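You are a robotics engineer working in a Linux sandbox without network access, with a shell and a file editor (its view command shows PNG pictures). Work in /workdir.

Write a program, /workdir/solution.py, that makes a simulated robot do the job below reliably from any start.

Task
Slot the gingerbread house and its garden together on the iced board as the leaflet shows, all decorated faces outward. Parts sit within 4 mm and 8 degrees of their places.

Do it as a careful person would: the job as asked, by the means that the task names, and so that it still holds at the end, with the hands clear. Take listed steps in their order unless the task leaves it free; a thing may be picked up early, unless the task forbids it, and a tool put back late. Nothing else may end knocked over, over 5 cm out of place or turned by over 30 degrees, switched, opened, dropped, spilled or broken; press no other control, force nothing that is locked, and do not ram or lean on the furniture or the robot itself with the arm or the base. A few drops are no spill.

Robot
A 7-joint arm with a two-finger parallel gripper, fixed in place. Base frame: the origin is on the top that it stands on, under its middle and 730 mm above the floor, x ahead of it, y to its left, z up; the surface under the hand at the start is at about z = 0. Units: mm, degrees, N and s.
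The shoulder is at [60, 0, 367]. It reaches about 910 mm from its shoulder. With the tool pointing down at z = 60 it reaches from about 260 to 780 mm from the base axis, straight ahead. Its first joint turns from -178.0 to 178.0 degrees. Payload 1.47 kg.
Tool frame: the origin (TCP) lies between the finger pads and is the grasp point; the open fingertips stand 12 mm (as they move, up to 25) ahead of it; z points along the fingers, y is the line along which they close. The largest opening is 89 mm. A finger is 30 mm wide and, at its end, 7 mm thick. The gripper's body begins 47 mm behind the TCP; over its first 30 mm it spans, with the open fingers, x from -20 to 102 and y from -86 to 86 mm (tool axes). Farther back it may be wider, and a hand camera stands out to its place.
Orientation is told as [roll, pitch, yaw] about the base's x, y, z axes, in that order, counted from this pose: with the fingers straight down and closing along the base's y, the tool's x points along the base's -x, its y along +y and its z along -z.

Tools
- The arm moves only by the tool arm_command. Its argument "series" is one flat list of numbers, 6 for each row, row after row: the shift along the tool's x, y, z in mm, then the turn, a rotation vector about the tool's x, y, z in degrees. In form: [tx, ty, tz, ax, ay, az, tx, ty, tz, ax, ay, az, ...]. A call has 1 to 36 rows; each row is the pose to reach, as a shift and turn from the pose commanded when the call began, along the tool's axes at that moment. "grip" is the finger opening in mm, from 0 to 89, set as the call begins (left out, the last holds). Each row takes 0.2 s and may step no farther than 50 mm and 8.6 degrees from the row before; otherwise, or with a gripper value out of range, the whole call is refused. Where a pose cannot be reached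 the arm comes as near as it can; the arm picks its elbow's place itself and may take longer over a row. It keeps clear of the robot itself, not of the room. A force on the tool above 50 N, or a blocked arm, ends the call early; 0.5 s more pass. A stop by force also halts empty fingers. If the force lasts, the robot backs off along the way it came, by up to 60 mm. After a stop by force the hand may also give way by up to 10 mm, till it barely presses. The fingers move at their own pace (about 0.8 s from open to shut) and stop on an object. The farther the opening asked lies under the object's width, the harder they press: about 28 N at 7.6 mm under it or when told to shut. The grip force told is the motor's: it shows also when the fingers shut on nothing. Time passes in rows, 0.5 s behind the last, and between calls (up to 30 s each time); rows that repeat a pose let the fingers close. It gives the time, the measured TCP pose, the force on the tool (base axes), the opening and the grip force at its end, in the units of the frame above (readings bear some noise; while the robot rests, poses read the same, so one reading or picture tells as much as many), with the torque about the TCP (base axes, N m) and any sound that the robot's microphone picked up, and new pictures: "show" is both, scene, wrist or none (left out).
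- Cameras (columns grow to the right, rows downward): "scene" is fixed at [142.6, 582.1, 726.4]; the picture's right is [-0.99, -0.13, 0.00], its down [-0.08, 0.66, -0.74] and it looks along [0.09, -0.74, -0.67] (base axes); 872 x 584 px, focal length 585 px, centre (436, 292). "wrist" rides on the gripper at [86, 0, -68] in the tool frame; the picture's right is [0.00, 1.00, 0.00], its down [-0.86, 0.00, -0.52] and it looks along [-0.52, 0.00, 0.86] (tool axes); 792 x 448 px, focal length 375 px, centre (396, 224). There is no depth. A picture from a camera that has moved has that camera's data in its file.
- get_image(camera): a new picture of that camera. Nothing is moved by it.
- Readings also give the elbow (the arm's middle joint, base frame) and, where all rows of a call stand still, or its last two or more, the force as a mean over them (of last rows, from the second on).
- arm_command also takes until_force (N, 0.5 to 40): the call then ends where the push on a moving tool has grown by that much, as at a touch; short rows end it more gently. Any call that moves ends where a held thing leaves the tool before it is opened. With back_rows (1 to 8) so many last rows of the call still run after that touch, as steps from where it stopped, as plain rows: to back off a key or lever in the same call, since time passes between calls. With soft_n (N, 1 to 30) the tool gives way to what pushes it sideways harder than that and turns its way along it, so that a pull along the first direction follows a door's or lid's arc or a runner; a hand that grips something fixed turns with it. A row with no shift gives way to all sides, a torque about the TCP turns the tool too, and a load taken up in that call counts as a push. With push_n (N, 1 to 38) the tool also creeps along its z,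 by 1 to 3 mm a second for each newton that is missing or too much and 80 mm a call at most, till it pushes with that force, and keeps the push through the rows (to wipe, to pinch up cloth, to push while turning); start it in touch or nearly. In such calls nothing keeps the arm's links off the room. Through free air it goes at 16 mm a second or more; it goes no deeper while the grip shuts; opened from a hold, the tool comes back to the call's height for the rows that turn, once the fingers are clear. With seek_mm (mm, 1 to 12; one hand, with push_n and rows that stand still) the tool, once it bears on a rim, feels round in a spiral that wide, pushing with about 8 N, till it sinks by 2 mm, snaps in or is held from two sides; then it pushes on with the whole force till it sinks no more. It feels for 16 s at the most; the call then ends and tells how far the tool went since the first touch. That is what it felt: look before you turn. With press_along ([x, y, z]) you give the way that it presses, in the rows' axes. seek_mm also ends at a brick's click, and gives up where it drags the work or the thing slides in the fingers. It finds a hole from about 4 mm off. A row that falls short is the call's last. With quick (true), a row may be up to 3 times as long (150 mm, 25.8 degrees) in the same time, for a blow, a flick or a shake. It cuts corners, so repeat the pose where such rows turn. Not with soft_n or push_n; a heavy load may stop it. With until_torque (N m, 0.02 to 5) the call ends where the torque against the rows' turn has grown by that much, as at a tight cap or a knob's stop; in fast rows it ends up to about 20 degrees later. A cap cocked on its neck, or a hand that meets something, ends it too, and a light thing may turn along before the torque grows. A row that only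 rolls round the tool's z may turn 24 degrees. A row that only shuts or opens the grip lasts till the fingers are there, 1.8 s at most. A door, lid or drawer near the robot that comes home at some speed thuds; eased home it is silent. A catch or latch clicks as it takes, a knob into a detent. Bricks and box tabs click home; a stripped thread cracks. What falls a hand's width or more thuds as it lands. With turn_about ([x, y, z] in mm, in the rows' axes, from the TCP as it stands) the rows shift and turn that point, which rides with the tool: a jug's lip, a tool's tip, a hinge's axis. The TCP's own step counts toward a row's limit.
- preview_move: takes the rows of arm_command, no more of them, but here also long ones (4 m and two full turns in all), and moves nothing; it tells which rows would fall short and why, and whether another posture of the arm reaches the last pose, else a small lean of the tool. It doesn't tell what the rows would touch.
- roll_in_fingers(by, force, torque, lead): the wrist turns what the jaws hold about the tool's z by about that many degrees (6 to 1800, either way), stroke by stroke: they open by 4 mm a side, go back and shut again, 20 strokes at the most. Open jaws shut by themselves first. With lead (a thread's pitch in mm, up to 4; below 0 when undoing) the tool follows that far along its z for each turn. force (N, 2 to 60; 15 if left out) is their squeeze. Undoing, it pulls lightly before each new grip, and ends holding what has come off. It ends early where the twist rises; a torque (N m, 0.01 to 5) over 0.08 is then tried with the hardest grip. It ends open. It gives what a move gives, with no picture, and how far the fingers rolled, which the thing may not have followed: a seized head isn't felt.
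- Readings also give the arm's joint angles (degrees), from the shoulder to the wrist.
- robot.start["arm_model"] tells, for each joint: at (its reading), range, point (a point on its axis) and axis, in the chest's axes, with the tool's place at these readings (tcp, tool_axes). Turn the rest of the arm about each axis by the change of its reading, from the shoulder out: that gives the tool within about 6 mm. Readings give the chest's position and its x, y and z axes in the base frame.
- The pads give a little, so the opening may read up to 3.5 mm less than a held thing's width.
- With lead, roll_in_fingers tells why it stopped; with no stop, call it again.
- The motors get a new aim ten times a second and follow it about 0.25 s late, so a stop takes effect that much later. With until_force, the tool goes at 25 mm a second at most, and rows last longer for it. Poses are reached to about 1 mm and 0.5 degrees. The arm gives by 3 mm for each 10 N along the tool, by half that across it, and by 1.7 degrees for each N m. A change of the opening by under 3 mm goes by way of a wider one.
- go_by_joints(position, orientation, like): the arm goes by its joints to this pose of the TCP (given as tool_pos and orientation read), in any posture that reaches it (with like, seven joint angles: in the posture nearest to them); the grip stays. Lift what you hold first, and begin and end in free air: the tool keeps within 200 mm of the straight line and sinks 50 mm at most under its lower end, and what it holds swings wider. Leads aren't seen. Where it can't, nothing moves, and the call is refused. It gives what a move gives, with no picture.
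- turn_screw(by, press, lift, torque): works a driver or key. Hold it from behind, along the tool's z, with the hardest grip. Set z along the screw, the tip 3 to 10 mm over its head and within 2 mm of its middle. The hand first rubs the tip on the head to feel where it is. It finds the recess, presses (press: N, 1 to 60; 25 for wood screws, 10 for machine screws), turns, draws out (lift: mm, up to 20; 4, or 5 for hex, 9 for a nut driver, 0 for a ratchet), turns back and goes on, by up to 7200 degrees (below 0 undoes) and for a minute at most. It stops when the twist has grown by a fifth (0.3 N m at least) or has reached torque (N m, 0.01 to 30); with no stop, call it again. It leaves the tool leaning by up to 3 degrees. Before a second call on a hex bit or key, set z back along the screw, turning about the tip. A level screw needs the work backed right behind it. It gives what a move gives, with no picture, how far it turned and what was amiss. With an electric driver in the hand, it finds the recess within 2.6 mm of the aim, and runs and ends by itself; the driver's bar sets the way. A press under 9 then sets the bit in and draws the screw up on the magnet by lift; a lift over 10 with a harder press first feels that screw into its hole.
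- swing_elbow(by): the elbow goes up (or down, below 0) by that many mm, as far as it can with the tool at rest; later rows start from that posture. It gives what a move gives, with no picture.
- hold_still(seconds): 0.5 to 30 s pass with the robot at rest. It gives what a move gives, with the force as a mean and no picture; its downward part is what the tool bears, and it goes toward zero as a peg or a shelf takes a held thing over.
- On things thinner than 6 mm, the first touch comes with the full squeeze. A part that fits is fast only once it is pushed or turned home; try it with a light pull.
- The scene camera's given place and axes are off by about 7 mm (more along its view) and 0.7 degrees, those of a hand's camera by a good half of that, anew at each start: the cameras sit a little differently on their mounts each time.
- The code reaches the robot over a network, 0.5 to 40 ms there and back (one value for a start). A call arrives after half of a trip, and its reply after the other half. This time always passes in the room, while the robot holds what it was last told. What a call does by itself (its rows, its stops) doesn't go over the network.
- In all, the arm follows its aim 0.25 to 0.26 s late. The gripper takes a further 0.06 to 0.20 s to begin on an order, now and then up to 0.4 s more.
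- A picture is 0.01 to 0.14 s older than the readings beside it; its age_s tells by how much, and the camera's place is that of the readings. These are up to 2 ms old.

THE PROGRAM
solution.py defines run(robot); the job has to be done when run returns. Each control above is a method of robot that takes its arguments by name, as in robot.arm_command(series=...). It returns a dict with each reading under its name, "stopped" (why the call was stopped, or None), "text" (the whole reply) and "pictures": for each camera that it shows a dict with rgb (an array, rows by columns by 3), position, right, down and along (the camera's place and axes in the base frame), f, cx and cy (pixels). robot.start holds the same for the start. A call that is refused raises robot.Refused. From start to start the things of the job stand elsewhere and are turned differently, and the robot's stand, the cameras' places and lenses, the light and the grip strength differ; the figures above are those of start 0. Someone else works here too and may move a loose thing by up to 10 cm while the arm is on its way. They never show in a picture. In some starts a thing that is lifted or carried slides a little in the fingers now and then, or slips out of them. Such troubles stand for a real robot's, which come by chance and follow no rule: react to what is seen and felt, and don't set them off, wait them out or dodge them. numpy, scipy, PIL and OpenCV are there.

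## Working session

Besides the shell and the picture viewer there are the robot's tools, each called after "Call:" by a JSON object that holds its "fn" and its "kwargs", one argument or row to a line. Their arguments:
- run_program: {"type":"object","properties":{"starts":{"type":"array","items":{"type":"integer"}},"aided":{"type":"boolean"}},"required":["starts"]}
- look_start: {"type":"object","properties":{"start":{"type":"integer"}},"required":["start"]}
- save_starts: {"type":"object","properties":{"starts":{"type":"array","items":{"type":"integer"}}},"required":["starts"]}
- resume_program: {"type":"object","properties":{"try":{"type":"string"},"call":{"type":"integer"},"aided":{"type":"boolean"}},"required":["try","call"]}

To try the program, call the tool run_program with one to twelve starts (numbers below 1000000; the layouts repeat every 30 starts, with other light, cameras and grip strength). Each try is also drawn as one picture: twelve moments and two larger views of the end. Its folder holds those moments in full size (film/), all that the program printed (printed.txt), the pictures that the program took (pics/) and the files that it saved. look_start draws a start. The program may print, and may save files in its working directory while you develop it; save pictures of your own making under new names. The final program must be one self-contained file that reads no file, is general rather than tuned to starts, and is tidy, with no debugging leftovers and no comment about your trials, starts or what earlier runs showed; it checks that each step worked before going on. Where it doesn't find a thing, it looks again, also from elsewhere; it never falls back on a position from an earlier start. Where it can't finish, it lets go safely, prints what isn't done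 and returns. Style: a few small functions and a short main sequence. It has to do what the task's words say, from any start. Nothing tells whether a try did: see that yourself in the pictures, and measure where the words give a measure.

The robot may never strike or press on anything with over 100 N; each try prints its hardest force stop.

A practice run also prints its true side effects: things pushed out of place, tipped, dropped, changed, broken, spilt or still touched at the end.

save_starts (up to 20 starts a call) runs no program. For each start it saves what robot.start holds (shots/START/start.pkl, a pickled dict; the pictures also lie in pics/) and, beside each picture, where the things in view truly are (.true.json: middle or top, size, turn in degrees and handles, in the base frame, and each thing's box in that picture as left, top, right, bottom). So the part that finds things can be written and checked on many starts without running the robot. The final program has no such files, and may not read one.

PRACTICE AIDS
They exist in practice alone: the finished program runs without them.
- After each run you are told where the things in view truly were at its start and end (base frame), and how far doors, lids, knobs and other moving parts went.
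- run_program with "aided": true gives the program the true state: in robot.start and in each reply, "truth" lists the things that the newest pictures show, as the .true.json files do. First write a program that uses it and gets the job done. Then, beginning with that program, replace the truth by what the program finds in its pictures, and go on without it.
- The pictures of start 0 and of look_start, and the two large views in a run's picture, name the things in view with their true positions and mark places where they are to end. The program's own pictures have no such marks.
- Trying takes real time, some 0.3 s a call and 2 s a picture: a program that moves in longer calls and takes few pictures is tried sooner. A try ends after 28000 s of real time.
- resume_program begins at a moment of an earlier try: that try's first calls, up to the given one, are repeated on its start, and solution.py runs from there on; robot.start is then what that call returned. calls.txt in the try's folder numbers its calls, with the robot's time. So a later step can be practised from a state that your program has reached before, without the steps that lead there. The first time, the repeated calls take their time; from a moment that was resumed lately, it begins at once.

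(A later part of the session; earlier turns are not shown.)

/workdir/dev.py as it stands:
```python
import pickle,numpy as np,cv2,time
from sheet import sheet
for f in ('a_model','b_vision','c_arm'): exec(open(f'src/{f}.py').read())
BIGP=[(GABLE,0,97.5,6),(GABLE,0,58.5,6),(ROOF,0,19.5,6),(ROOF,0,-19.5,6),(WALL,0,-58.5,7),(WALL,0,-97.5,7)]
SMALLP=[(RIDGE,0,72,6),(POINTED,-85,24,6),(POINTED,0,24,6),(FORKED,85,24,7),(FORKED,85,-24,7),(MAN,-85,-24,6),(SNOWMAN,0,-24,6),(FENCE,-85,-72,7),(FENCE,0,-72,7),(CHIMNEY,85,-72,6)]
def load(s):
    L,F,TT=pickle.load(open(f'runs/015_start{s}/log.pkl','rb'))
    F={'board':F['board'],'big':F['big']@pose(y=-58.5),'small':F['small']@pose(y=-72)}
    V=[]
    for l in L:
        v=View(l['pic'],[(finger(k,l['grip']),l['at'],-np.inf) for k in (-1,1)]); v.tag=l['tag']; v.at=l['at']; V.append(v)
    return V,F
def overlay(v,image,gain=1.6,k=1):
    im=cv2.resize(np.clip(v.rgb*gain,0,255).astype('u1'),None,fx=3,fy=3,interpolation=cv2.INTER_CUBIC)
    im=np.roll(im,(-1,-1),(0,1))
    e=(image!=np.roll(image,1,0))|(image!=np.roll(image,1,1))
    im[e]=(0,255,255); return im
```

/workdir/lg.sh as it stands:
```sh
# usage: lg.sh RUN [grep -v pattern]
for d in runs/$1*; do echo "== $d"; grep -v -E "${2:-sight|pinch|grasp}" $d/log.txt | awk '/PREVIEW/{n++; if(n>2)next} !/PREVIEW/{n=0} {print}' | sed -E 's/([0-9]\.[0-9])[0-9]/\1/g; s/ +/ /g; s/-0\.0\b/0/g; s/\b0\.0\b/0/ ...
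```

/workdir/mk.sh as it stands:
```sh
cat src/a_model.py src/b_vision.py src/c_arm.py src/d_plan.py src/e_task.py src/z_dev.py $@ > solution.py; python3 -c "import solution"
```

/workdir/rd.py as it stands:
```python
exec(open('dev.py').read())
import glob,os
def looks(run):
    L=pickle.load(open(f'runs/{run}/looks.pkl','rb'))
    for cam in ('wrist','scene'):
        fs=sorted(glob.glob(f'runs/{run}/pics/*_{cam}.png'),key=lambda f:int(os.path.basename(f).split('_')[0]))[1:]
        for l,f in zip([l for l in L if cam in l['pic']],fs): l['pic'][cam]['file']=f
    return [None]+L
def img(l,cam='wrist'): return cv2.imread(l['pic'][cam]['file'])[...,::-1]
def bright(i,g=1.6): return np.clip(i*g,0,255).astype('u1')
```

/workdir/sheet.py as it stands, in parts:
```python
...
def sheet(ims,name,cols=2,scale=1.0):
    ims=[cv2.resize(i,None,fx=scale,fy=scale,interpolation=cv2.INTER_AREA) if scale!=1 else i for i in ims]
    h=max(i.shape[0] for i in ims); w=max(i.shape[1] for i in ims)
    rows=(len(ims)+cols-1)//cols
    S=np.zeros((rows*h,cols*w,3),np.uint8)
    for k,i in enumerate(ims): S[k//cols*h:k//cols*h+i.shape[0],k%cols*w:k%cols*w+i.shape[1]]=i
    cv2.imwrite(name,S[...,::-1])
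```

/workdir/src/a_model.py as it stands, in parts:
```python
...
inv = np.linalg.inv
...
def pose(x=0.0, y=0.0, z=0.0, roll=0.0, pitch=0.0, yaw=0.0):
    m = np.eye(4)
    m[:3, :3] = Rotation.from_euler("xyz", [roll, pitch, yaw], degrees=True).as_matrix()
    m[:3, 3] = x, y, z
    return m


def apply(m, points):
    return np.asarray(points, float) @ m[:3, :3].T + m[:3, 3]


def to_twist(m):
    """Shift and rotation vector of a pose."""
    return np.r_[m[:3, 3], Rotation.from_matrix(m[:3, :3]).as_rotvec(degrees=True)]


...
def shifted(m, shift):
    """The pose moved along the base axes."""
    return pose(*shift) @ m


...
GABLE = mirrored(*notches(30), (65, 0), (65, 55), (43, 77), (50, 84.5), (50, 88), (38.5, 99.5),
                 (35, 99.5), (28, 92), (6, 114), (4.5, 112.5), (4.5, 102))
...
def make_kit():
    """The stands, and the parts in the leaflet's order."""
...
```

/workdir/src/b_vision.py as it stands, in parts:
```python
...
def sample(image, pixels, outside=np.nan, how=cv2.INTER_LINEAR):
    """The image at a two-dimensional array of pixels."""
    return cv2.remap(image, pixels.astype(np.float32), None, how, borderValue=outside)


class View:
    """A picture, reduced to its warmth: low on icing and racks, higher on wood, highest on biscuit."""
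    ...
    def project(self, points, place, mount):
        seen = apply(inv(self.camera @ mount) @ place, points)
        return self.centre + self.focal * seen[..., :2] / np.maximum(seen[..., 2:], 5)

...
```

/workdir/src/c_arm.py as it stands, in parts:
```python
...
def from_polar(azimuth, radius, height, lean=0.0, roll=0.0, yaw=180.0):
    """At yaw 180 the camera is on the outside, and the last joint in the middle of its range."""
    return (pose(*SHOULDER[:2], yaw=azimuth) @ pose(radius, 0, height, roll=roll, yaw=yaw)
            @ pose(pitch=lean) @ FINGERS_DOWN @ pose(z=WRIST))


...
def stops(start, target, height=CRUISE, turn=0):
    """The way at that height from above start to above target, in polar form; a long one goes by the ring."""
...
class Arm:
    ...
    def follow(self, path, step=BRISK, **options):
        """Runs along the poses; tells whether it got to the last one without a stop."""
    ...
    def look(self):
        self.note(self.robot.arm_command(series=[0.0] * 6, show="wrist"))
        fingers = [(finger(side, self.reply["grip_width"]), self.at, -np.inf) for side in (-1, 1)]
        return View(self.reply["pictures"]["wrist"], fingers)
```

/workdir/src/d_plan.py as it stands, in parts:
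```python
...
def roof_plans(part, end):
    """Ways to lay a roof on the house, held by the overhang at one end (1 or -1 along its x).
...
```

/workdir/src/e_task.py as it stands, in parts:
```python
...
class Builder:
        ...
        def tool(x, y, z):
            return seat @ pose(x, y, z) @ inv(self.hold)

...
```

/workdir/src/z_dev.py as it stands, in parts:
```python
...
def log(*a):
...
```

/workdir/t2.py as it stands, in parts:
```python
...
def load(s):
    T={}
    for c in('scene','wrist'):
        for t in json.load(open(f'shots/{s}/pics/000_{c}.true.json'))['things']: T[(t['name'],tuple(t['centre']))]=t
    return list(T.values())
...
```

```bash
cd /workdir; ls runs/026_start0/pics/*_wrist.png | tail -5; cat runs/026_start0/printed.txt; sed -n '270,278p' runs/026_start0/calls.txt; sed -n '270,278p' runs/025_start0/calls.txt; python3 - <<'EOF'
exec(open('rd.py').read())
import json
L=pickle.load(open('runs/026_start0/looks.pkl','rb'))
fs=sorted(glob.glob('runs/026_start0/pics/*_wrist.png'),key=lambda f:int(os.path.basename(f).split('_')[0]))[-4:]
out=[]
stands,parts=make_kit()
for k,(l,f) in enumerate(zip(L,fs)):
    p=dict(l['pic']['wrist']); p['rgb']=cv2.imread(f)[...,::-1]; v=View(p)
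    i=5 if k<2 else 2; place=l['places'][l['parts'][i][0]]@l['parts'][i][1]
    x0=(-45,45,-40,40)[k]; z0=68 if k<2 else 90; S=14
    xs,zs=np.meshgrid(np.arange(x0-28,x0+28,1/S),np.arange(z0+22,z0-22,-1/S))
    pts=np.stack([xs,np.full_like(xs,4 if k<2 else -4),zs],-1)
    im=sample(v.rgb,v.project(pts,place,l['mount']),0,cv2.INTER_CUBIC); im=np.clip(im*2,0,255).astype('u1').copy()
    for x in range(x0-25,x0+28,5):
        c=int((x-x0+28)*S); im[::6,c]=(0,255,255); cv2.putText(im,str(x),(c-10,12),0,0.4,(255,255,255))
    for z in range((z0-20)//5*5+5,z0+22,5):
        r=int((z0+22-z)*S); im[r,::6]=(0,255,255); cv2.putText(im,str(z),(0,r),0,0.4,(255,255,255))
    if k>=2: cv2.polylines(im,[np.round(np.c_[(GABLE[:,0]-x0+28)*S,(z0+22-GABLE[:,1])*S]).astype(np.int32)],True,(0,0,255),1)
    out.append(im)
sheet(out,'v/a.png')
EOF
```

```text
runs/026_start0/pics/314_wrist.png
runs/026_start0/pics/321_wrist.png
runs/026_start0/pics/326_wrist.png
runs/026_start0/pics/332_wrist.png
runs/026_start0/pics/336_wrist.png
cpu 0 clock 377.0 last:  377.0 c296 #4 shot True [422.27 -86.63 187.80]
270 345.7 s arm_command
271 346.4 s arm_command
272 347.5 s arm_command
273 348.8 s arm_command
274 349.7 s arm_command
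275 350.4 s arm_command
276 352.0 s arm_command
277 352.7 s arm_command
278 354.0 s go_by_joints
270 351.3 s arm_command
271 352.0 s arm_command
272 353.1 s arm_command
273 354.4 s arm_command
274 355.3 s arm_command
275 356.0 s arm_command
276 356.8 s arm_command
277 358.8 s go_by_joints
278 361.0 s go_by_joints
```

View /workdir/v/a.png

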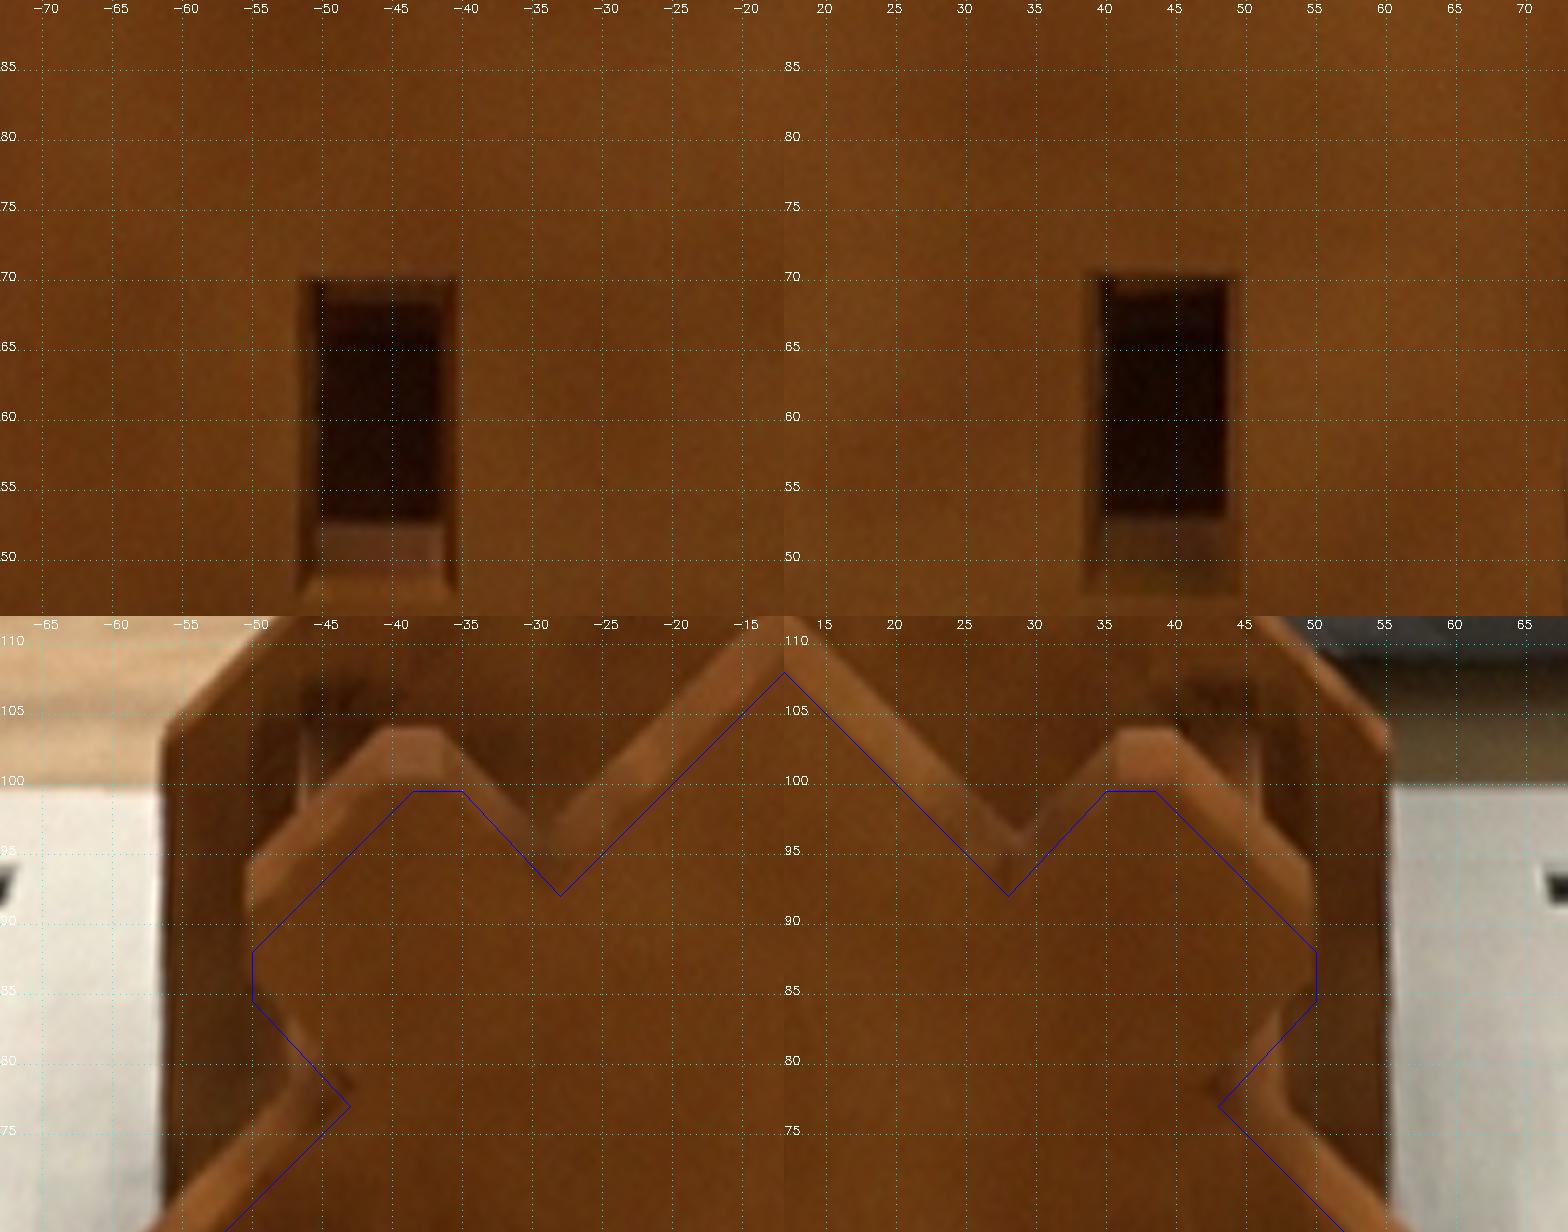

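```bash
cd /workdir && cat > t19.py <<'EOF'
exec(open('rd.py').read()); exec(open('src/d_plan.py').read())
np.set_printoptions(precision=0,suppress=True,linewidth=200)
def lever(tool,hold):
    c=apply(hold,[0,0,50])-[0,0,13]; g=tool[:3,:3].T@[0,0,-1]; return np.cross(c,g)[1]
for s in (0,16,17,19,26):
    L=looks(f'025_start{s}'); a,b=L[42],L[43]; hold=a['load']
    F=stops(a['at'],b['at'],365)
    print(s,a['q'],b['q'])
    for f,g in zip(F,F[1:]): print('   ',g,np.array([lever(from_polar(*x),hold) for x in np.linspace(f,g,6)]))
stands,parts=make_kit(); p=next(roof_plans(parts[5],1))
print([round(lever(p.seat@w@p.grasp,inv(p.grasp))) for w in p.way_in],[round(lever(w@p.grasp,inv(p.grasp))) for w in p.way_out])
EOF
python3 t19.py; sed -n '320,328p' runs/025_start16/calls.txt
```

```text
0 [-2.1, -41.1, 33.8, 157.0, -6.2, 69.0, -68.5] [23.3, 30.7, -32.1, 119.6, -33.4, 77.4, -137.9]
    [ 36. 330. 581. -29.   0. 238.] [-27. -27. -27. -27. -27. -27.]
    [ -6. 330. 581. -29.   0. 330.] [-27. -27. -27. -27. -27. -27.]
    [ -6. 486. 479.  21. -60. 346.] [-27. -38. -45. -47. -43. -35.]
16 [132.3, -51.4, -58.0, 143.7, -35.6, 103.5, 15.4] [22.6, 29.2, -6.9, 113.8, -28.6, 92.7, -124.2]
    [ 63. 330. 580. -29.   0. 202.] [-27. -27. -27. -27. -27. -27.]
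    [ 16. 330. 580. -29.   0. 329.] [-27. -27. -27. -27. -27. -27.]
    [ 16. 500. 479.  21. -60. 329.] [-27. -38. -45. -47. -44. -35.]
17 [45.3, 35.8, -33.0, 79.8, 3.9, 94.6, -32.3] [8.2, 43.9, -17.7, 90.3, 0.7, 109.0, -114.9]
    [ 22. 330. 581. -29.   0. 203.] [-28. -28. -28. -28. -28. -28.]
    [ -6. 330. 581. -29.   0. 301.] [-28. -28. -28. -28. -28. -28.]
    [ -6. 577. 479.  21. -60. 301.] [-28. -39. -46. -47. -44. -35.]
19 [99.4, 19.6, -34.3, 102.3, -1.6, 87.5, -25.8] [37.2, 46.6, -2.7, 82.9, -15.6, 110.6, -117.7]
    [ 69. 330. 581. -29.   0. 201.] [-28. -28. -28. -28. -28. -28.]
    [ 34. 330. 581. -29.   0. 313.] [-28. -28. -28. -28. -28. -28.]
    [ 34. 601. 479.  22. -60. 313.] [-28. -38. -45. -47. -43. -35.]
26 [-10.4, -31.0, 8.7, 156.6, -30.4, 54.5, -79.2] [46.9, 86.6, -78.3, 118.7, 28.4, 53.4, 162.4]
    [  3. 330. 581. -29.   0. 271.] [-28. -28. -28. -28. -28. -28.]
    [-19. 330. 581. -29.   0.  30.] [-28. -28. -28. -28. -28. -28.]
    [-19. 502. 480.  21. -60.   7.] [-28. -39. -46. -48. -44. -35.]
[-35, -39, -41, -41, -47, -51, -51, -51, -51, -51] [-72, -71, -70, -66, -62, -56, -49, -40, -36, -27]
320 410.2 s arm_command
321 410.9 s arm_command
322 412.3 s arm_command
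323 415.2 s go_by_joints
324 417.9 s go_by_joints
325 420.2 s go_by_joints
326 422.5 s arm_command
327 423.2 s arm_command
328 426.5 s arm_command
```

```bash
cd /workdir && cat > src/x_soft.py <<'EOF'

def _lower(self,part,seat,plan):
    arm=self.arm
    def tool(x,y,z): return seat@pose(x,y,z)@inv(self.hold)
    for method in ('soft','dither','plain'):
        for x,y in ((0,0),(1.2,0),(-1.2,0),(0,1),(0,-1),(2.2,0),(-2.2,0),(1.2,1),(-1.2,-1)):
            arm.follow([tool(x,y,13)],5); t0=arm.reply['clock']
            if method=='soft': ok=arm.follow([tool(x,y,4)],0.6,until_force=3.5,soft_n=1)
            if method=='plain': ok=arm.follow([tool(x,y,4)],0.6,until_force=3.5)
            if method=='dither': ok=arm.follow([tool(x+1.2*np.cos(k*1.05),y+0.8*np.sin(k*1.05),11.5-k*0.25) for k in range(24)]+[tool(x,y,4)],2,until_force=3.5)
            e=to_twist(inv(seat)@arm.at@self.hold); f=arm.reply['contact_force']; t=arm.reply['clock']-t0
            arm.follow([shifted(arm.aim,[0,0,13-e[2]])],2); self.look()
            log('T',part,arm.at@self.hold,method,(x,y),ok,e,f,t,arm.reply['grip_force'])
    raise SystemExit
Builder.lower=_lower
EOF
sh mk.sh src/x_soft.py
```

```text
(no output)
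```

Call:
{"fn": "run_program", "kwargs": {
  "starts": [17,26,19],
  "aided": true
}}

```text
start 17: the program ran to its end; ended at 271 s after 175 calls; force stops 0; side effects: ginger wall1 is still touched; picture: runs/027_start17/film.png
truly, at the start (base frame, mm): iced board middle [405.0, 73.0, 10.0], turned -139.0 degrees; ridge biscuit middle [287.0, -291.0, 36.0], turned -119.0 degrees; door gable middle [689.0, 231.0, 63.0], turned -135.0 degrees; window gable middle [717.0, 203.0, 63.0], turned -135.0 degrees; chimney biscuit middle [120.0, -295.0, 36.0], turned -119.0 degrees; gingerbread man middle [245.0, -170.0, 44.0], turned -119.0 degrees; snowman biscuit middle [203.0, -244.0, 45.0], turned -119.0 degrees; wall biscuit middle [579.0, 342.0, 43.0], turned -135.0 degrees; roof biscuit middle [634.0, 286.0, 56.0], turned -135.0 degrees; forked tree biscuit middle [162.0, -318.0, 47.0], turned -119.0 degrees; pointed tree biscuit middle [287.0, -194.0, 51.0], turned -119.0 degrees; fence biscuit middle [203.0, -146.0, 30.0], turned -119.0 degrees; wall biscuit middle [607.0, 314.0, 43.0], turned -135.0 degrees; roof biscuit middle [662.0, 259.0, 56.0], turned -135.0 degrees; forked tree biscuit middle [203.0, -342.0, 47.0], turned -119.0 degrees; pointed tree biscuit middle [245.0, -268.0, 51.0], turned -119.0 degrees
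truly, at the end (base frame, mm): iced board middle [405.0, 73.0, 10.0], turned -139.0 degrees; door gable middle [689.0, 231.0, 63.0], turned -135.0 degrees; window gable middle [717.0, 203.0, 63.0], turned -135.0 degrees; chimney biscuit middle [120.0, -295.0, 36.0], turned -119.0 degrees; gingerbread man middle [245.0, -170.0, 44.0], turned -119.0 degrees; wall biscuit middle [460.0, 79.0, 59.0], turned 131.0 degrees; roof biscuit middle [634.0, 286.0, 56.0], turned -135.0 degrees; fence biscuit middle [203.0, -146.0, 30.0], turned -119.0 degrees; wall biscuit middle [607.0, 314.0, 43.0], turned -135.0 degrees; roof biscuit middle [662.0, 259.0, 56.0], turned -135.0 degrees; fence biscuit middle [161.0, -221.0, 30.0], turned -119.0 degrees; large biscuit holder middle [648.0, 273.0, 9.0], turned -135.0 degrees; gingerbread house leaflet middle [705.0, -99.0, 133.0], turned -137.0 degrees; small biscuit holder middle [224.0, -256.0, 9.0], turned -119.0 degrees; white pillar middle [732.0, 409.0, 60.0], turned -135.0 degrees; white pillar middle [692.0, 449.0, 60.0], turned -135.0 degrees
cpu 12 clock 271.0 last:  271.0 c174 #40 T true[-0.3 0.6 3.1] yaw 0 tilt 1 plain [-1.20 -1] False [-1.08 -0.80 6.00 0.20 0.00 0.17] [-1.10 -0.80 -0.20] 3.80 3.60

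start 26: the program ran to its end; ended at 290 s after 187 calls; force stops 0; side effects: ginger wall1 is still touched; picture: runs/027_start26/film.png
truly, at the start (base frame, mm): iced board middle [291.0, -261.0, 10.0], turned -86.0 degrees; ridge biscuit middle [285.0, -595.0, 36.0], turned -74.0 degrees; door gable middle [387.0, 64.0, 63.0], turned -86.0 degrees; window gable middle [425.0, 67.0, 63.0], turned -86.0 degrees; chimney biscuit middle [170.0, -716.0, 36.0], turned -74.0 degrees; gingerbread man middle [170.0, -540.0, 44.0], turned -74.0 degrees; snowman biscuit middle [193.0, -621.0, 45.0], turned -74.0 degrees; wall biscuit middle [231.0, 53.0, 43.0], turned -86.0 degrees; roof biscuit middle [309.0, 59.0, 56.0], turned -86.0 degrees; forked tree biscuit middle [216.0, -703.0, 47.0], turned -74.0 degrees; pointed tree biscuit middle [216.0, -527.0, 51.0], turned -74.0 degrees; fence biscuit middle [123.0, -553.0, 30.0], turned -74.0 degrees; wall biscuit middle [270.0, 56.0, 43.0], turned -86.0 degrees; roof biscuit middle [348.0, 61.0, 56.0], turned -86.0 degrees; forked tree biscuit middle [262.0, -690.0, 47.0], turned -74.0 degrees; pointed tree biscuit middle [239.0, -608.0, 51.0], turned -74.0 degrees
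truly, at the end (base frame, mm): iced board middle [291.0, -261.0, 10.0], turned -86.0 degrees; ridge biscuit middle [285.0, -595.0, 36.0], turned -74.0 degrees; door gable middle [387.0, 64.0, 63.0], turned -86.0 degrees; window gable middle [425.0, 67.0, 63.0], turned -86.0 degrees; chimney biscuit middle [170.0, -716.0, 36.0], turned -74.0 degrees; gingerbread man middle [170.0, -540.0, 44.0], turned -74.0 degrees; snowman biscuit middle [193.0, -621.0, 45.0], turned -74.0 degrees; wall biscuit middle [317.0, -214.0, 58.0], turned -176.0 degrees; roof biscuit middle [309.0, 59.0, 56.0], turned -86.0 degrees; forked tree biscuit middle [216.0, -703.0, 47.0], turned -74.0 degrees; pointed tree biscuit middle [216.0, -527.0, 51.0], turned -74.0 degrees; fence biscuit middle [123.0, -553.0, 30.0], turned -74.0 degrees; wall biscuit middle [270.0, 56.0, 43.0], turned -86.0 degrees; roof biscuit middle [348.0, 61.0, 56.0], turned -86.0 degrees; forked tree biscuit middle [262.0, -690.0, 47.0], turned -74.0 degrees; pointed tree biscuit middle [239.0, -608.0, 51.0], turned -74.0 degrees
cpu 12 clock 290.1 last:  290.1 c186 #40 T true[0.9 -0.2 2.8] yaw 1 tilt 6 plain [-1.20 -1] True [-1.67 -0.07 4.38 0.09 0.10 -0.26] [0.90 -0.90 0.30] 3.50 3.80

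start 19: the program ran to its end; ended at 292 s after 189 calls; force stops 0; side effects: ginger wall1 is still touched; picture: runs/027_start19/film.png
truly, at the start (base frame, mm): iced board middle [312.0, 243.0, 10.0], turned -87.0 degrees; ridge biscuit middle [342.0, -93.0, 36.0], turned -94.0 degrees; door gable middle [289.0, 549.0, 63.0], turned -90.0 degrees; window gable middle [328.0, 549.0, 63.0], turned -90.0 degrees; chimney biscuit middle [192.0, -167.0, 36.0], turned -94.0 degrees; gingerbread man middle [252.0, -1.0, 44.0], turned -94.0 degrees; snowman biscuit middle [246.0, -86.0, 45.0], turned -94.0 degrees; wall biscuit middle [133.0, 548.0, 43.0], turned -90.0 degrees; roof biscuit middle [211.0, 549.0, 56.0], turned -90.0 degrees; forked tree biscuit middle [240.0, -171.0, 47.0], turned -94.0 degrees; pointed tree biscuit middle [300.0, -5.0, 51.0], turned -94.0 degrees; fence biscuit middle [204.0, 2.0, 30.0], turned -94.0 degrees; wall biscuit middle [172.0, 549.0, 43.0], turned -90.0 degrees; roof biscuit middle [250.0, 549.0, 56.0], turned -90.0 degrees; forked tree biscuit middle [288.0, -174.0, 47.0], turned -94.0 degrees; pointed tree biscuit middle [294.0, -89.0, 51.0], turned -94.0 degrees
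truly, at the end (base frame, mm): iced board middle [312.0, 243.0, 10.0], turned -87.0 degrees; ridge biscuit middle [342.0, -93.0, 36.0], turned -94.0 degrees; door gable middle [289.0, 549.0, 63.0], turned -90.0 degrees; window gable middle [328.0, 549.0, 63.0], turned -90.0 degrees; chimney biscuit middle [192.0, -167.0, 36.0], turned -94.0 degrees; gingerbread man middle [252.0, -1.0, 44.0], turned -94.0 degrees; snowman biscuit middle [246.0, -86.0, 45.0], turned -94.0 degrees; wall biscuit middle [341.0, 290.0, 60.0], turned -177.0 degrees; roof biscuit middle [211.0, 549.0, 56.0], turned -90.0 degrees; forked tree biscuit middle [240.0, -171.0, 47.0], turned -94.0 degrees; pointed tree biscuit middle [300.0, -5.0, 51.0], turned -94.0 degrees; fence biscuit middle [204.0, 2.0, 30.0], turned -94.0 degrees; wall biscuit middle [172.0, 549.0, 43.0], turned -90.0 degrees; roof biscuit middle [250.0, 549.0, 56.0], turned -90.0 degrees; forked tree biscuit middle [288.0, -174.0, 47.0], turned -94.0 degrees; pointed tree biscuit middle [294.0, -89.0, 51.0], turned -94.0 degrees
cpu 12 clock 291.9 last:  291.9 c188 #40 T true[-0.6 0.2 2.9] yaw -0 tilt 1 plain [-1.20 -1] False [-1.47 -0.60 5.30 0.10 0.20 0.06] [0.10 0.50 -0.60] 3.30 4.30
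```

```bash
cd /workdir; sh lg.sh 027 "sight|pinch|held|survey" | cut -d' ' -f5-
```

```text
REFUSED go_by_joints it found no way there; nothing moved
left wall plan 0 lean [0 0] 0
grasp [0.3 0.3 -0.3 0 0 0] 3.6
T true[0 0.3 0.5] yaw 0 tilt 1 soft [0 0] True [0 0 5.0 -0.4 -0.1 0] [-0.5 0.6 -0.9] 2.5 3.7
T true[-0.1 0.2 0.8] yaw 0 tilt 0 soft [1.2 0] True [1.3 1.0 5.0 0.1 0 0] [-0.2 -0.5 -0.3] 3.7 3.2
T true[-1.0 -0.1 0.5] yaw 0 tilt 0 soft [-1.2 0] False [-0.9 0.2 8.3 0.2 0 0] [-0.4 0.6 0.2] 2.5 3.8
T true[-1.0 -0.5 0.9] yaw 0 tilt 0 soft [0 1] False [0 1.1 7.5 0.1 0 0] [-0.1 0.7 -0.4] 2.6 3.7
T true[0 0.2 0.7] yaw 0 tilt 1 soft [0 -1] True [0.4 0 4.7 0.2 0 0] [0.2 0.3 -0.3] 3.7 4.0
T true[-0.2 0.9 0.8] yaw 0 tilt 1 soft [2.2 0] False [1.9 0.1 7.9 0.2 0.1 0] [0.6 0.3 2.1] 3.0 3.5
T true[-0.3 -0.3 1.4] yaw 0 tilt 0 soft [-2.2 0] True [-0.2 0.6 7.2 0.2 0 0] [-1.3 0.4 2.6] 3.6 3.1
T true[-0.7 -0.2 1.0] yaw 0 tilt 1 soft [1.2 1] True [1.4 0.6 7.0 -0.3 -0.1 0] [1.2 -0.4 1.1] 3.8 3.6
T true[-0.6 0.5 0.8] yaw 0 tilt 0 soft [-1.2 -1] True [-0.6 -0.8 7.8 -0.2 -0.1 0] [-0.6 -1.3 1.5] 3.7 3.8
T true[-0.1 0.3 1.0] yaw 0 tilt 1 dither [0 0] True [-0.3 1.0 5.1 0.2 0 0] [0.4 -0.1 0.1] 5.7 3.8
T true[-0.6 0.2 0.4] yaw 0 tilt 0 dither [1.2 0] True [0.8 1.1 4.6 0.2 0 0] [0.9 1.0 -0.9] 5.5 3.7
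T true[0.4 -0.1 0.5] yaw 0 tilt 1 dither [-1.2 0] True [0.3 -0.3 4.9 -0.3 -0.1 0] [0.3 -0.5 -0.4] 5.5 3.6
T true[0 -0.5 0.8] yaw 0 tilt 1 dither [0 1] True [0 1.2 4.2 0.1 0 -0.1] [0.3 0.1 0.6] 5.5 2.5
T true[0.1 0.2 0.3] yaw 0 tilt 1 dither [0 -1] True [0.1 -0.7 3.1 0.2 0 0] [0.2 -0.8 -0.1] 5.7 3.9
T true[-0.8 -0.1 1.3] yaw 0 tilt 1 dither [2.2 0] True [1.7 0 3.8 0.2 0 0] [0.1 0.3 0.5] 5.7 3.3
T true[-0.3 0.6 1.0] yaw -0 tilt 0 dither [-2.2 0] False [-2.5 -0.7 8.6 -0.3 0.3 0.2] [-0.2 0.4 -0.1] 4.2 4.3
T true[0.3 -0.1 0.9] yaw 0 tilt 1 dither [1.2 1] True [0.3 0 3.0 -0.2 0 -0.1] [-0.1 0.3 -1.1] 5.5 3.3
T true[0.3 -0.5 1.1] yaw 0 tilt 1 dither [-1.2 -1] False [-2.1 -1.9 8.7 0.3 0 -0.1] [0.1 -1.2 0.3] 2.9 3.6
T true[-0.3 0.2 2.1] yaw -0 tilt 0 plain [0 0] False [-0.2 0.4 6.2 -0.2 -0.1 0.2] [-0.4 0.1 -0.1] 3.4 3.2
T true[0.1 -0.4 2.3] yaw 0 tilt 1 plain [1.2 0] False [0.7 -0.5 5.9 -0.2 0 -0.1] [-0.1 -0.1 0.3] 4.1 4.2
T true[0.2 -0.5 1.7] yaw 0 tilt 1 plain [-1.2 0] True [-0.3 0.5 4.6 0.3 0 -0.1] [0.7 -0.2 -0.7] 3.5 3.2
T true[0 -0.5 2.2] yaw -0 tilt 1 plain [0 1] True [0 0.4 5.5 0.2 0.1 0.2] [0.4 -0.4 2.4] 3.7 3.4
T true[-0.2 0.1 1.8] yaw 0 tilt 0 plain [0 -1] False [0.1 -1.3 7.0 0.3 0.1 0.2] [-0.8 -0.4 -0.2] 3.2 3.7
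T true[-0.8 0.1 2.0] yaw 0 tilt 0 plain [2.2 0] True [1.7 0 6.2 -0.2 0 -0.2] [1.0 -0.7 2.1] 3.7 4.0
T true[-0.3 -0.2 2.5] yaw 0 tilt 1 plain [-2.2 0] False [-1.8 0.4 7.3 -0.2 -0.1 -0.2] [-0.7 0.5 -1.0] 3.5 3.1
T true[-0.5 -0.5 3.1] yaw 0 tilt 1 plain [1.2 1] True [1.3 0.9 4.9 0.1 0 0.1] [0.4 0.5 -0.5] 3.5 3.2
T true[-0.3 0.6 3.1] yaw 0 tilt 1 plain [-1.2 -1] False [-1.0 -0.8 6.0 0.2 0 0.1] [-1.1 -0.8 -0.2] 3.8 3.6

REFUSED go_by_joints it found no way there; nothing moved
SHORT arm_command [100.1 -98.7 -32.1 118.5 -62.0 156.3 -175.6] arm can: row 7 (row 7: the arm would meet the robot's body; short by 27.0 mm and 6.0 degrees) jo
left wall plan 0 lean [0 0] 0
grasp [0.1 0.4 -0.9 0.1 0.1 0] 4.1
T true[-0.8 0.4 -0.2] yaw -0 tilt 0 soft [0 0] True [0 0.2 4.6 -0.2 0 0] [-0.4 -0.8 -1.0] 3.6 3.8
T true[-1.2 0.2 0.5] yaw 0 tilt 1 soft [1.2 0] True [1.2 0.8 4.1 0.2 0.2 0] [0.6 -0.8 0.4] 3.8 3.8
T true[-1.1 -0.1 0.1] yaw -0 tilt 0 soft [-1.2 0] False [-0.6 0 8.4 -0.2 -0.1 0] [0 -1.4 -0.2] 2.6 3.9
T true[-1.6 -0.3 0.2] yaw -0 tilt 1 soft [0 1] True [0.9 0.1 6.8 -0.2 -0.1 0] [-2.0 -0.5 2.9] 3.7 4.3
T true[-1.3 0.2 0.6] yaw 0 tilt 1 soft [0 -1] False [0.3 -0.4 6.9 0.1 0.1 0] [-0.5 -0.2 -0.2] 3.5 4.0
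T true[-1.0 -0.3 1.1] yaw 0 tilt 2 soft [2.2 0] True [1.9 0 4.2 0.1 0.2 0] [0 -0.1 -0.2] 3.5 3.1
T true[-1.7 -0.4 1.0] yaw 0 tilt 2 soft [-2.2 0] False [-2.3 0 9.4 0.1 0.2 0] [0.3 -0.3 0.3] 1.8 4.5
T true[-1.2 -0.6 0.4] yaw 0 tilt 1 soft [1.2 1] True [1.5 1.2 4.3 0.1 0.1 0] [-0.6 -0.3 0.3] 3.5 4.4
T true[-0.7 0 1.4] yaw -0 tilt 1 soft [-1.2 -1] False [-0.4 -1.0 7.4 -0.2 -0.2 0] [-0.3 -0.7 0] 2.9 4.4
T true[-0.9 0.6 0.9] yaw 0 tilt 1 dither [0 0] False [-0.6 0.1 6.8 0.1 0 0] [-1.1 -0.2 0.9] 5.3 3.7
T true[-0.1 0.4 0.9] yaw 0 tilt 1 dither [1.2 0] True [1.3 -0.9 3.7 0.2 0.1 0] [-0.2 -0.7 -0.5] 5.5 3.9
T true[0.1 0.8 0.9] yaw -0 tilt 1 dither [-1.2 0] False [-1.4 -0.8 7.2 -0.3 -0.2 0] [-0.6 -0.5 0.7] 5.4 4.0
T true[-0.2 -0.4 1.5] yaw -0 tilt 0 dither [0 1] False [-1.4 0.7 6.7 0.1 0.1 0] [0 0.7 0.3] 4.2 4.1
T true[-0.1 -0.1 1.1] yaw -0 tilt 1 dither [0 -1] True [0.2 -1.4 4.5 0.2 0.1 0] [0.2 -0.7 -0.8] 5.6 4.0
T true[-0.8 0.5 1.7] yaw -0 tilt 1 dither [2.2 0] False [1.8 -0.4 7.0 0.2 0.1 0] [0.4 0.3 0.6] 5.8 4.1
T true[-0.5 -0.1 2.2] yaw -0 tilt 0 dither [-2.2 0] False [-2.0 -0.6 7.7 -0.3 -0.3 0] [-0.8 0.1 -0.9] 4.1 4.2
T true[-1.1 0.3 1.6] yaw -0 tilt 1 dither [1.2 1] True [1.0 0.7 3.0 0.2 0.2 0] [0.3 -0.4 -2.0] 5.6 4.3
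T true[0.2 0.1 1.8] yaw 0 tilt 1 dither [-1.2 -1] False [-1.5 -0.6 6.7 0.2 0 -0.4] [-1.3 -1.1 1.6] 5.0 4.1
T true[-0.4 -0.5 1.7] yaw -0 tilt 1 plain [0 0] True [-0.5 0 3.5 0.1 0.1 0] [-0.2 0.6 -0.1] 3.6 3.5
T true[-0.3 -0.2 2.6] yaw -0 tilt 0 plain [1.2 0] True [0.1 0 5.4 0.1 0.2 0] [1.8 -0.3 2.0] 3.6 4.0
T true[-0.1 0.6 2.3] yaw -0 tilt 0 plain [-1.2 0] False [-1.6 -1.2 6.9 -0.3 -0.1 0] [0.4 -0.7 -0.3] 3.0 4.0
T true[0.1 -0.2 3.0] yaw -0 tilt 0 plain [0 1] True [0 1.6 4.6 0 0.2 0] [0 0.2 0.2] 3.5 3.9
T true[0.2 -0.4 2.7] yaw -0 tilt 1 plain [0 -1] True [0 -0.5 3.9 0.1 0.2 0] [-0.1 -0.7 -0.6] 3.6 4.4
T true[-0.5 0.1 2.7] yaw -0 tilt 0 plain [2.2 0] False [1.4 -0.2 6.0 0.2 0.2 0] [1.0 0.1 0.2] 3.6 4.0
T true[-0.2 0.4 3.1] yaw -0 tilt 1 plain [-2.2 0] True [-0.8 0.1 5.6 0 -0.5 0] [-1.2 -0.9 1.6] 3.6 3.8
T true[-1.0 -0.5 3.0] yaw -0 tilt 1 plain [1.2 1] True [0.9 0.6 5.2 -0.4 0 0] [2.0 0.1 1.5] 3.5 4.2
T true[-0.6 0.2 2.9] yaw -0 tilt 1 plain [-1.2 -1] False [-1.4 -0.6 5.3 0.1 0.2 0] [0.1 0.5 -0.6] 3.3 4.3

REFUSED go_by_joints it found no way there; nothing moved
left wall plan 0 lean [25.0 0] 0
grasp [-0.4 0.6 1.0 0 -0.1 0] 4.0
T true[-0.5 0 0.3] yaw -1 tilt 0 soft [0 0] True [0.2 0.6 4.2 0 -0.1 0] [-0.7 0.3 -0.1] 3.5 4.2
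T true[-0.5 -0.6 0.6] yaw -1 tilt 1 soft [1.2 0] True [0.5 0.3 4.6 -0.2 0.2 0] [-0.1 -0.6 -0.9] 3.8 3.8
T true[0.1 0 -0.1] yaw -0 tilt 1 soft [-1.2 0] False [-1.3 0.4 8.5 0 0 -0.1] [-0.4 -0.6 1.0] 2.7 3.7
T true[-0.1 -0.6 -0.2] yaw -0 tilt 1 soft [0 1] False [-1.0 0.8 7.9 0 0.1 0] [-0.1 0.5 0.7] 3.3 3.6
T true[-0.5 0.1 0.1] yaw 0 tilt 1 soft [0 -1] True [-0.2 -1.1 4.6 0 0.1 -0.1] [0.9 0.4 -1.4] 3.5 4.1
T true[-0.4 -0.3 0.5] yaw -0 tilt 0 soft [2.2 0] False [0.8 0.6 7.8 0 0 -0.1] [0.4 -0.2 -0.9] 3.3 4.0
T true[0 -0.5 0.2] yaw -0 tilt 0 soft [-2.2 0] False [-1.9 0.7 8.7 0 0 -0.1] [-1.3 0.2 0.6] 2.9 4.7
T true[0.3 0.1 0.3] yaw 0 tilt 0 soft [1.2 1] True [0.3 0.4 7.2 0 0 -0.1] [0.7 -0.1 2.8] 3.7 4.4
T true[-0.1 0.6 1.1] yaw 0 tilt 1 soft [-1.2 -1] False [-1.6 -1.4 8.2 0 0 0] [-0.8 -0.4 0.3] 3.7 4.3
T true[-0.1 0.1 0.6] yaw -0 tilt 1 dither [0 0] True [-0.4 0.1 4.1 0 0 -0.1] [-0.6 -0.4 -0.5] 5.5 3.6
T true[-0.2 0.3 1.5] yaw -0 tilt 1 dither [1.2 0] False [1.4 0.8 7.6 0 0.1 -0.1] [0.9 0.4 -0.6] 5.0 3.9
T true[0.2 -0.5 1.7] yaw -0 tilt 0 dither [-1.2 0] False [-2.5 1.6 8.6 0 -0.1 0.3] [-1.3 0.9 3.1] 3.9 4.0
T true[0.1 -0.3 1.6] yaw -1 tilt 0 dither [0 1] True [-0.7 0 2.7 0 0 0] [-0.8 0.4 0.1] 5.6 4.0
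T true[-0.2 -0.3 0.9] yaw 0 tilt 1 dither [0 -1] False [-1.2 -1.2 7.1 0 0 0] [-0.9 0 -0.1] 5.4 3.9
T true[1.0 0.3 2.4] yaw -1 tilt 4 dither [2.2 0] False [2.7 -0.6 6.7 0 -0.1 -0.1] [1.0 -0.3 1.1] 4.7 4.0
T true[1.1 0.1 1.8] yaw 0 tilt 4 dither [-2.2 0] True [-2.2 0.2 3.7 0 0 -0.1] [0.6 0.6 1.6] 5.6 4.1
T true[0.6 -0.1 2.5] yaw 0 tilt 4 dither [1.2 1] False [1.9 1.4 8.7 0 0 0.3] [-1.5 0.4 1.2] 3.8 4.5
T true[0.7 -0.4 2.4] yaw -0 tilt 4 dither [-1.2 -1] True [-3.0 -0.9 3.6 0 0.1 -0.1] [0.8 0.5 1.8] 5.7 4.0
T true[0.7 -0.5 2.0] yaw -0 tilt 4 plain [0 0] False [-0.3 0.5 6.4 0 0.1 -0.1] [0.5 -0.2 1.2] 3.5 4.0
T true[1.3 0.6 2.3] yaw 1 tilt 5 plain [1.2 0] True [0.2 -0.6 5.7 -0.1 -0.4 0] [1.9 0 1.7] 3.6 3.8
T true[1.2 0.1 2.3] yaw 0 tilt 5 plain [-1.2 0] True [-1.9 -0.1 4.4 0 0.1 0] [1.3 -0.3 2.4] 3.7 3.7
T true[0.8 -0.2 2.7] yaw 0 tilt 5 plain [0 1] True [0.2 0.5 5.6 0 0 -0.1] [1.0 1.4 3.0] 3.5 4.1
T true[1.1 0 2.2] yaw 0 tilt 6 plain [0 -1] False [1.6 -1.0 5.4 0 -0.1 0.1] [-0.1 -1.5 -0.6] 3.9 3.9
T true[0.7 0.2 2.7] yaw -0 tilt 7 plain [2.2 0] True [0.7 0.7 4.3 0 -0.2 0.2] [1.1 0.4 2.7] 3.6 3.6
T true[1.1 -0.4 3.2] yaw -0 tilt 6 plain [-2.2 0] True [-2.3 0.3 3.7 0 0 -0.2] [-0.5 0.3 0.5] 3.5 3.9
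T true[1.3 0 2.8] yaw 0 tilt 6 plain [1.2 1] False [0.9 0.8 8.2 0 0 0.2] [-0.1 1.3 0] 2.8 4.4
T true[0.9 -0.2 2.8] yaw 1 tilt 6 plain [-1.2 -1] True [-1.6 0 4.3 0 0.1 -0.2] [0.9 -0.9 0.3] 3.5 3.8
```

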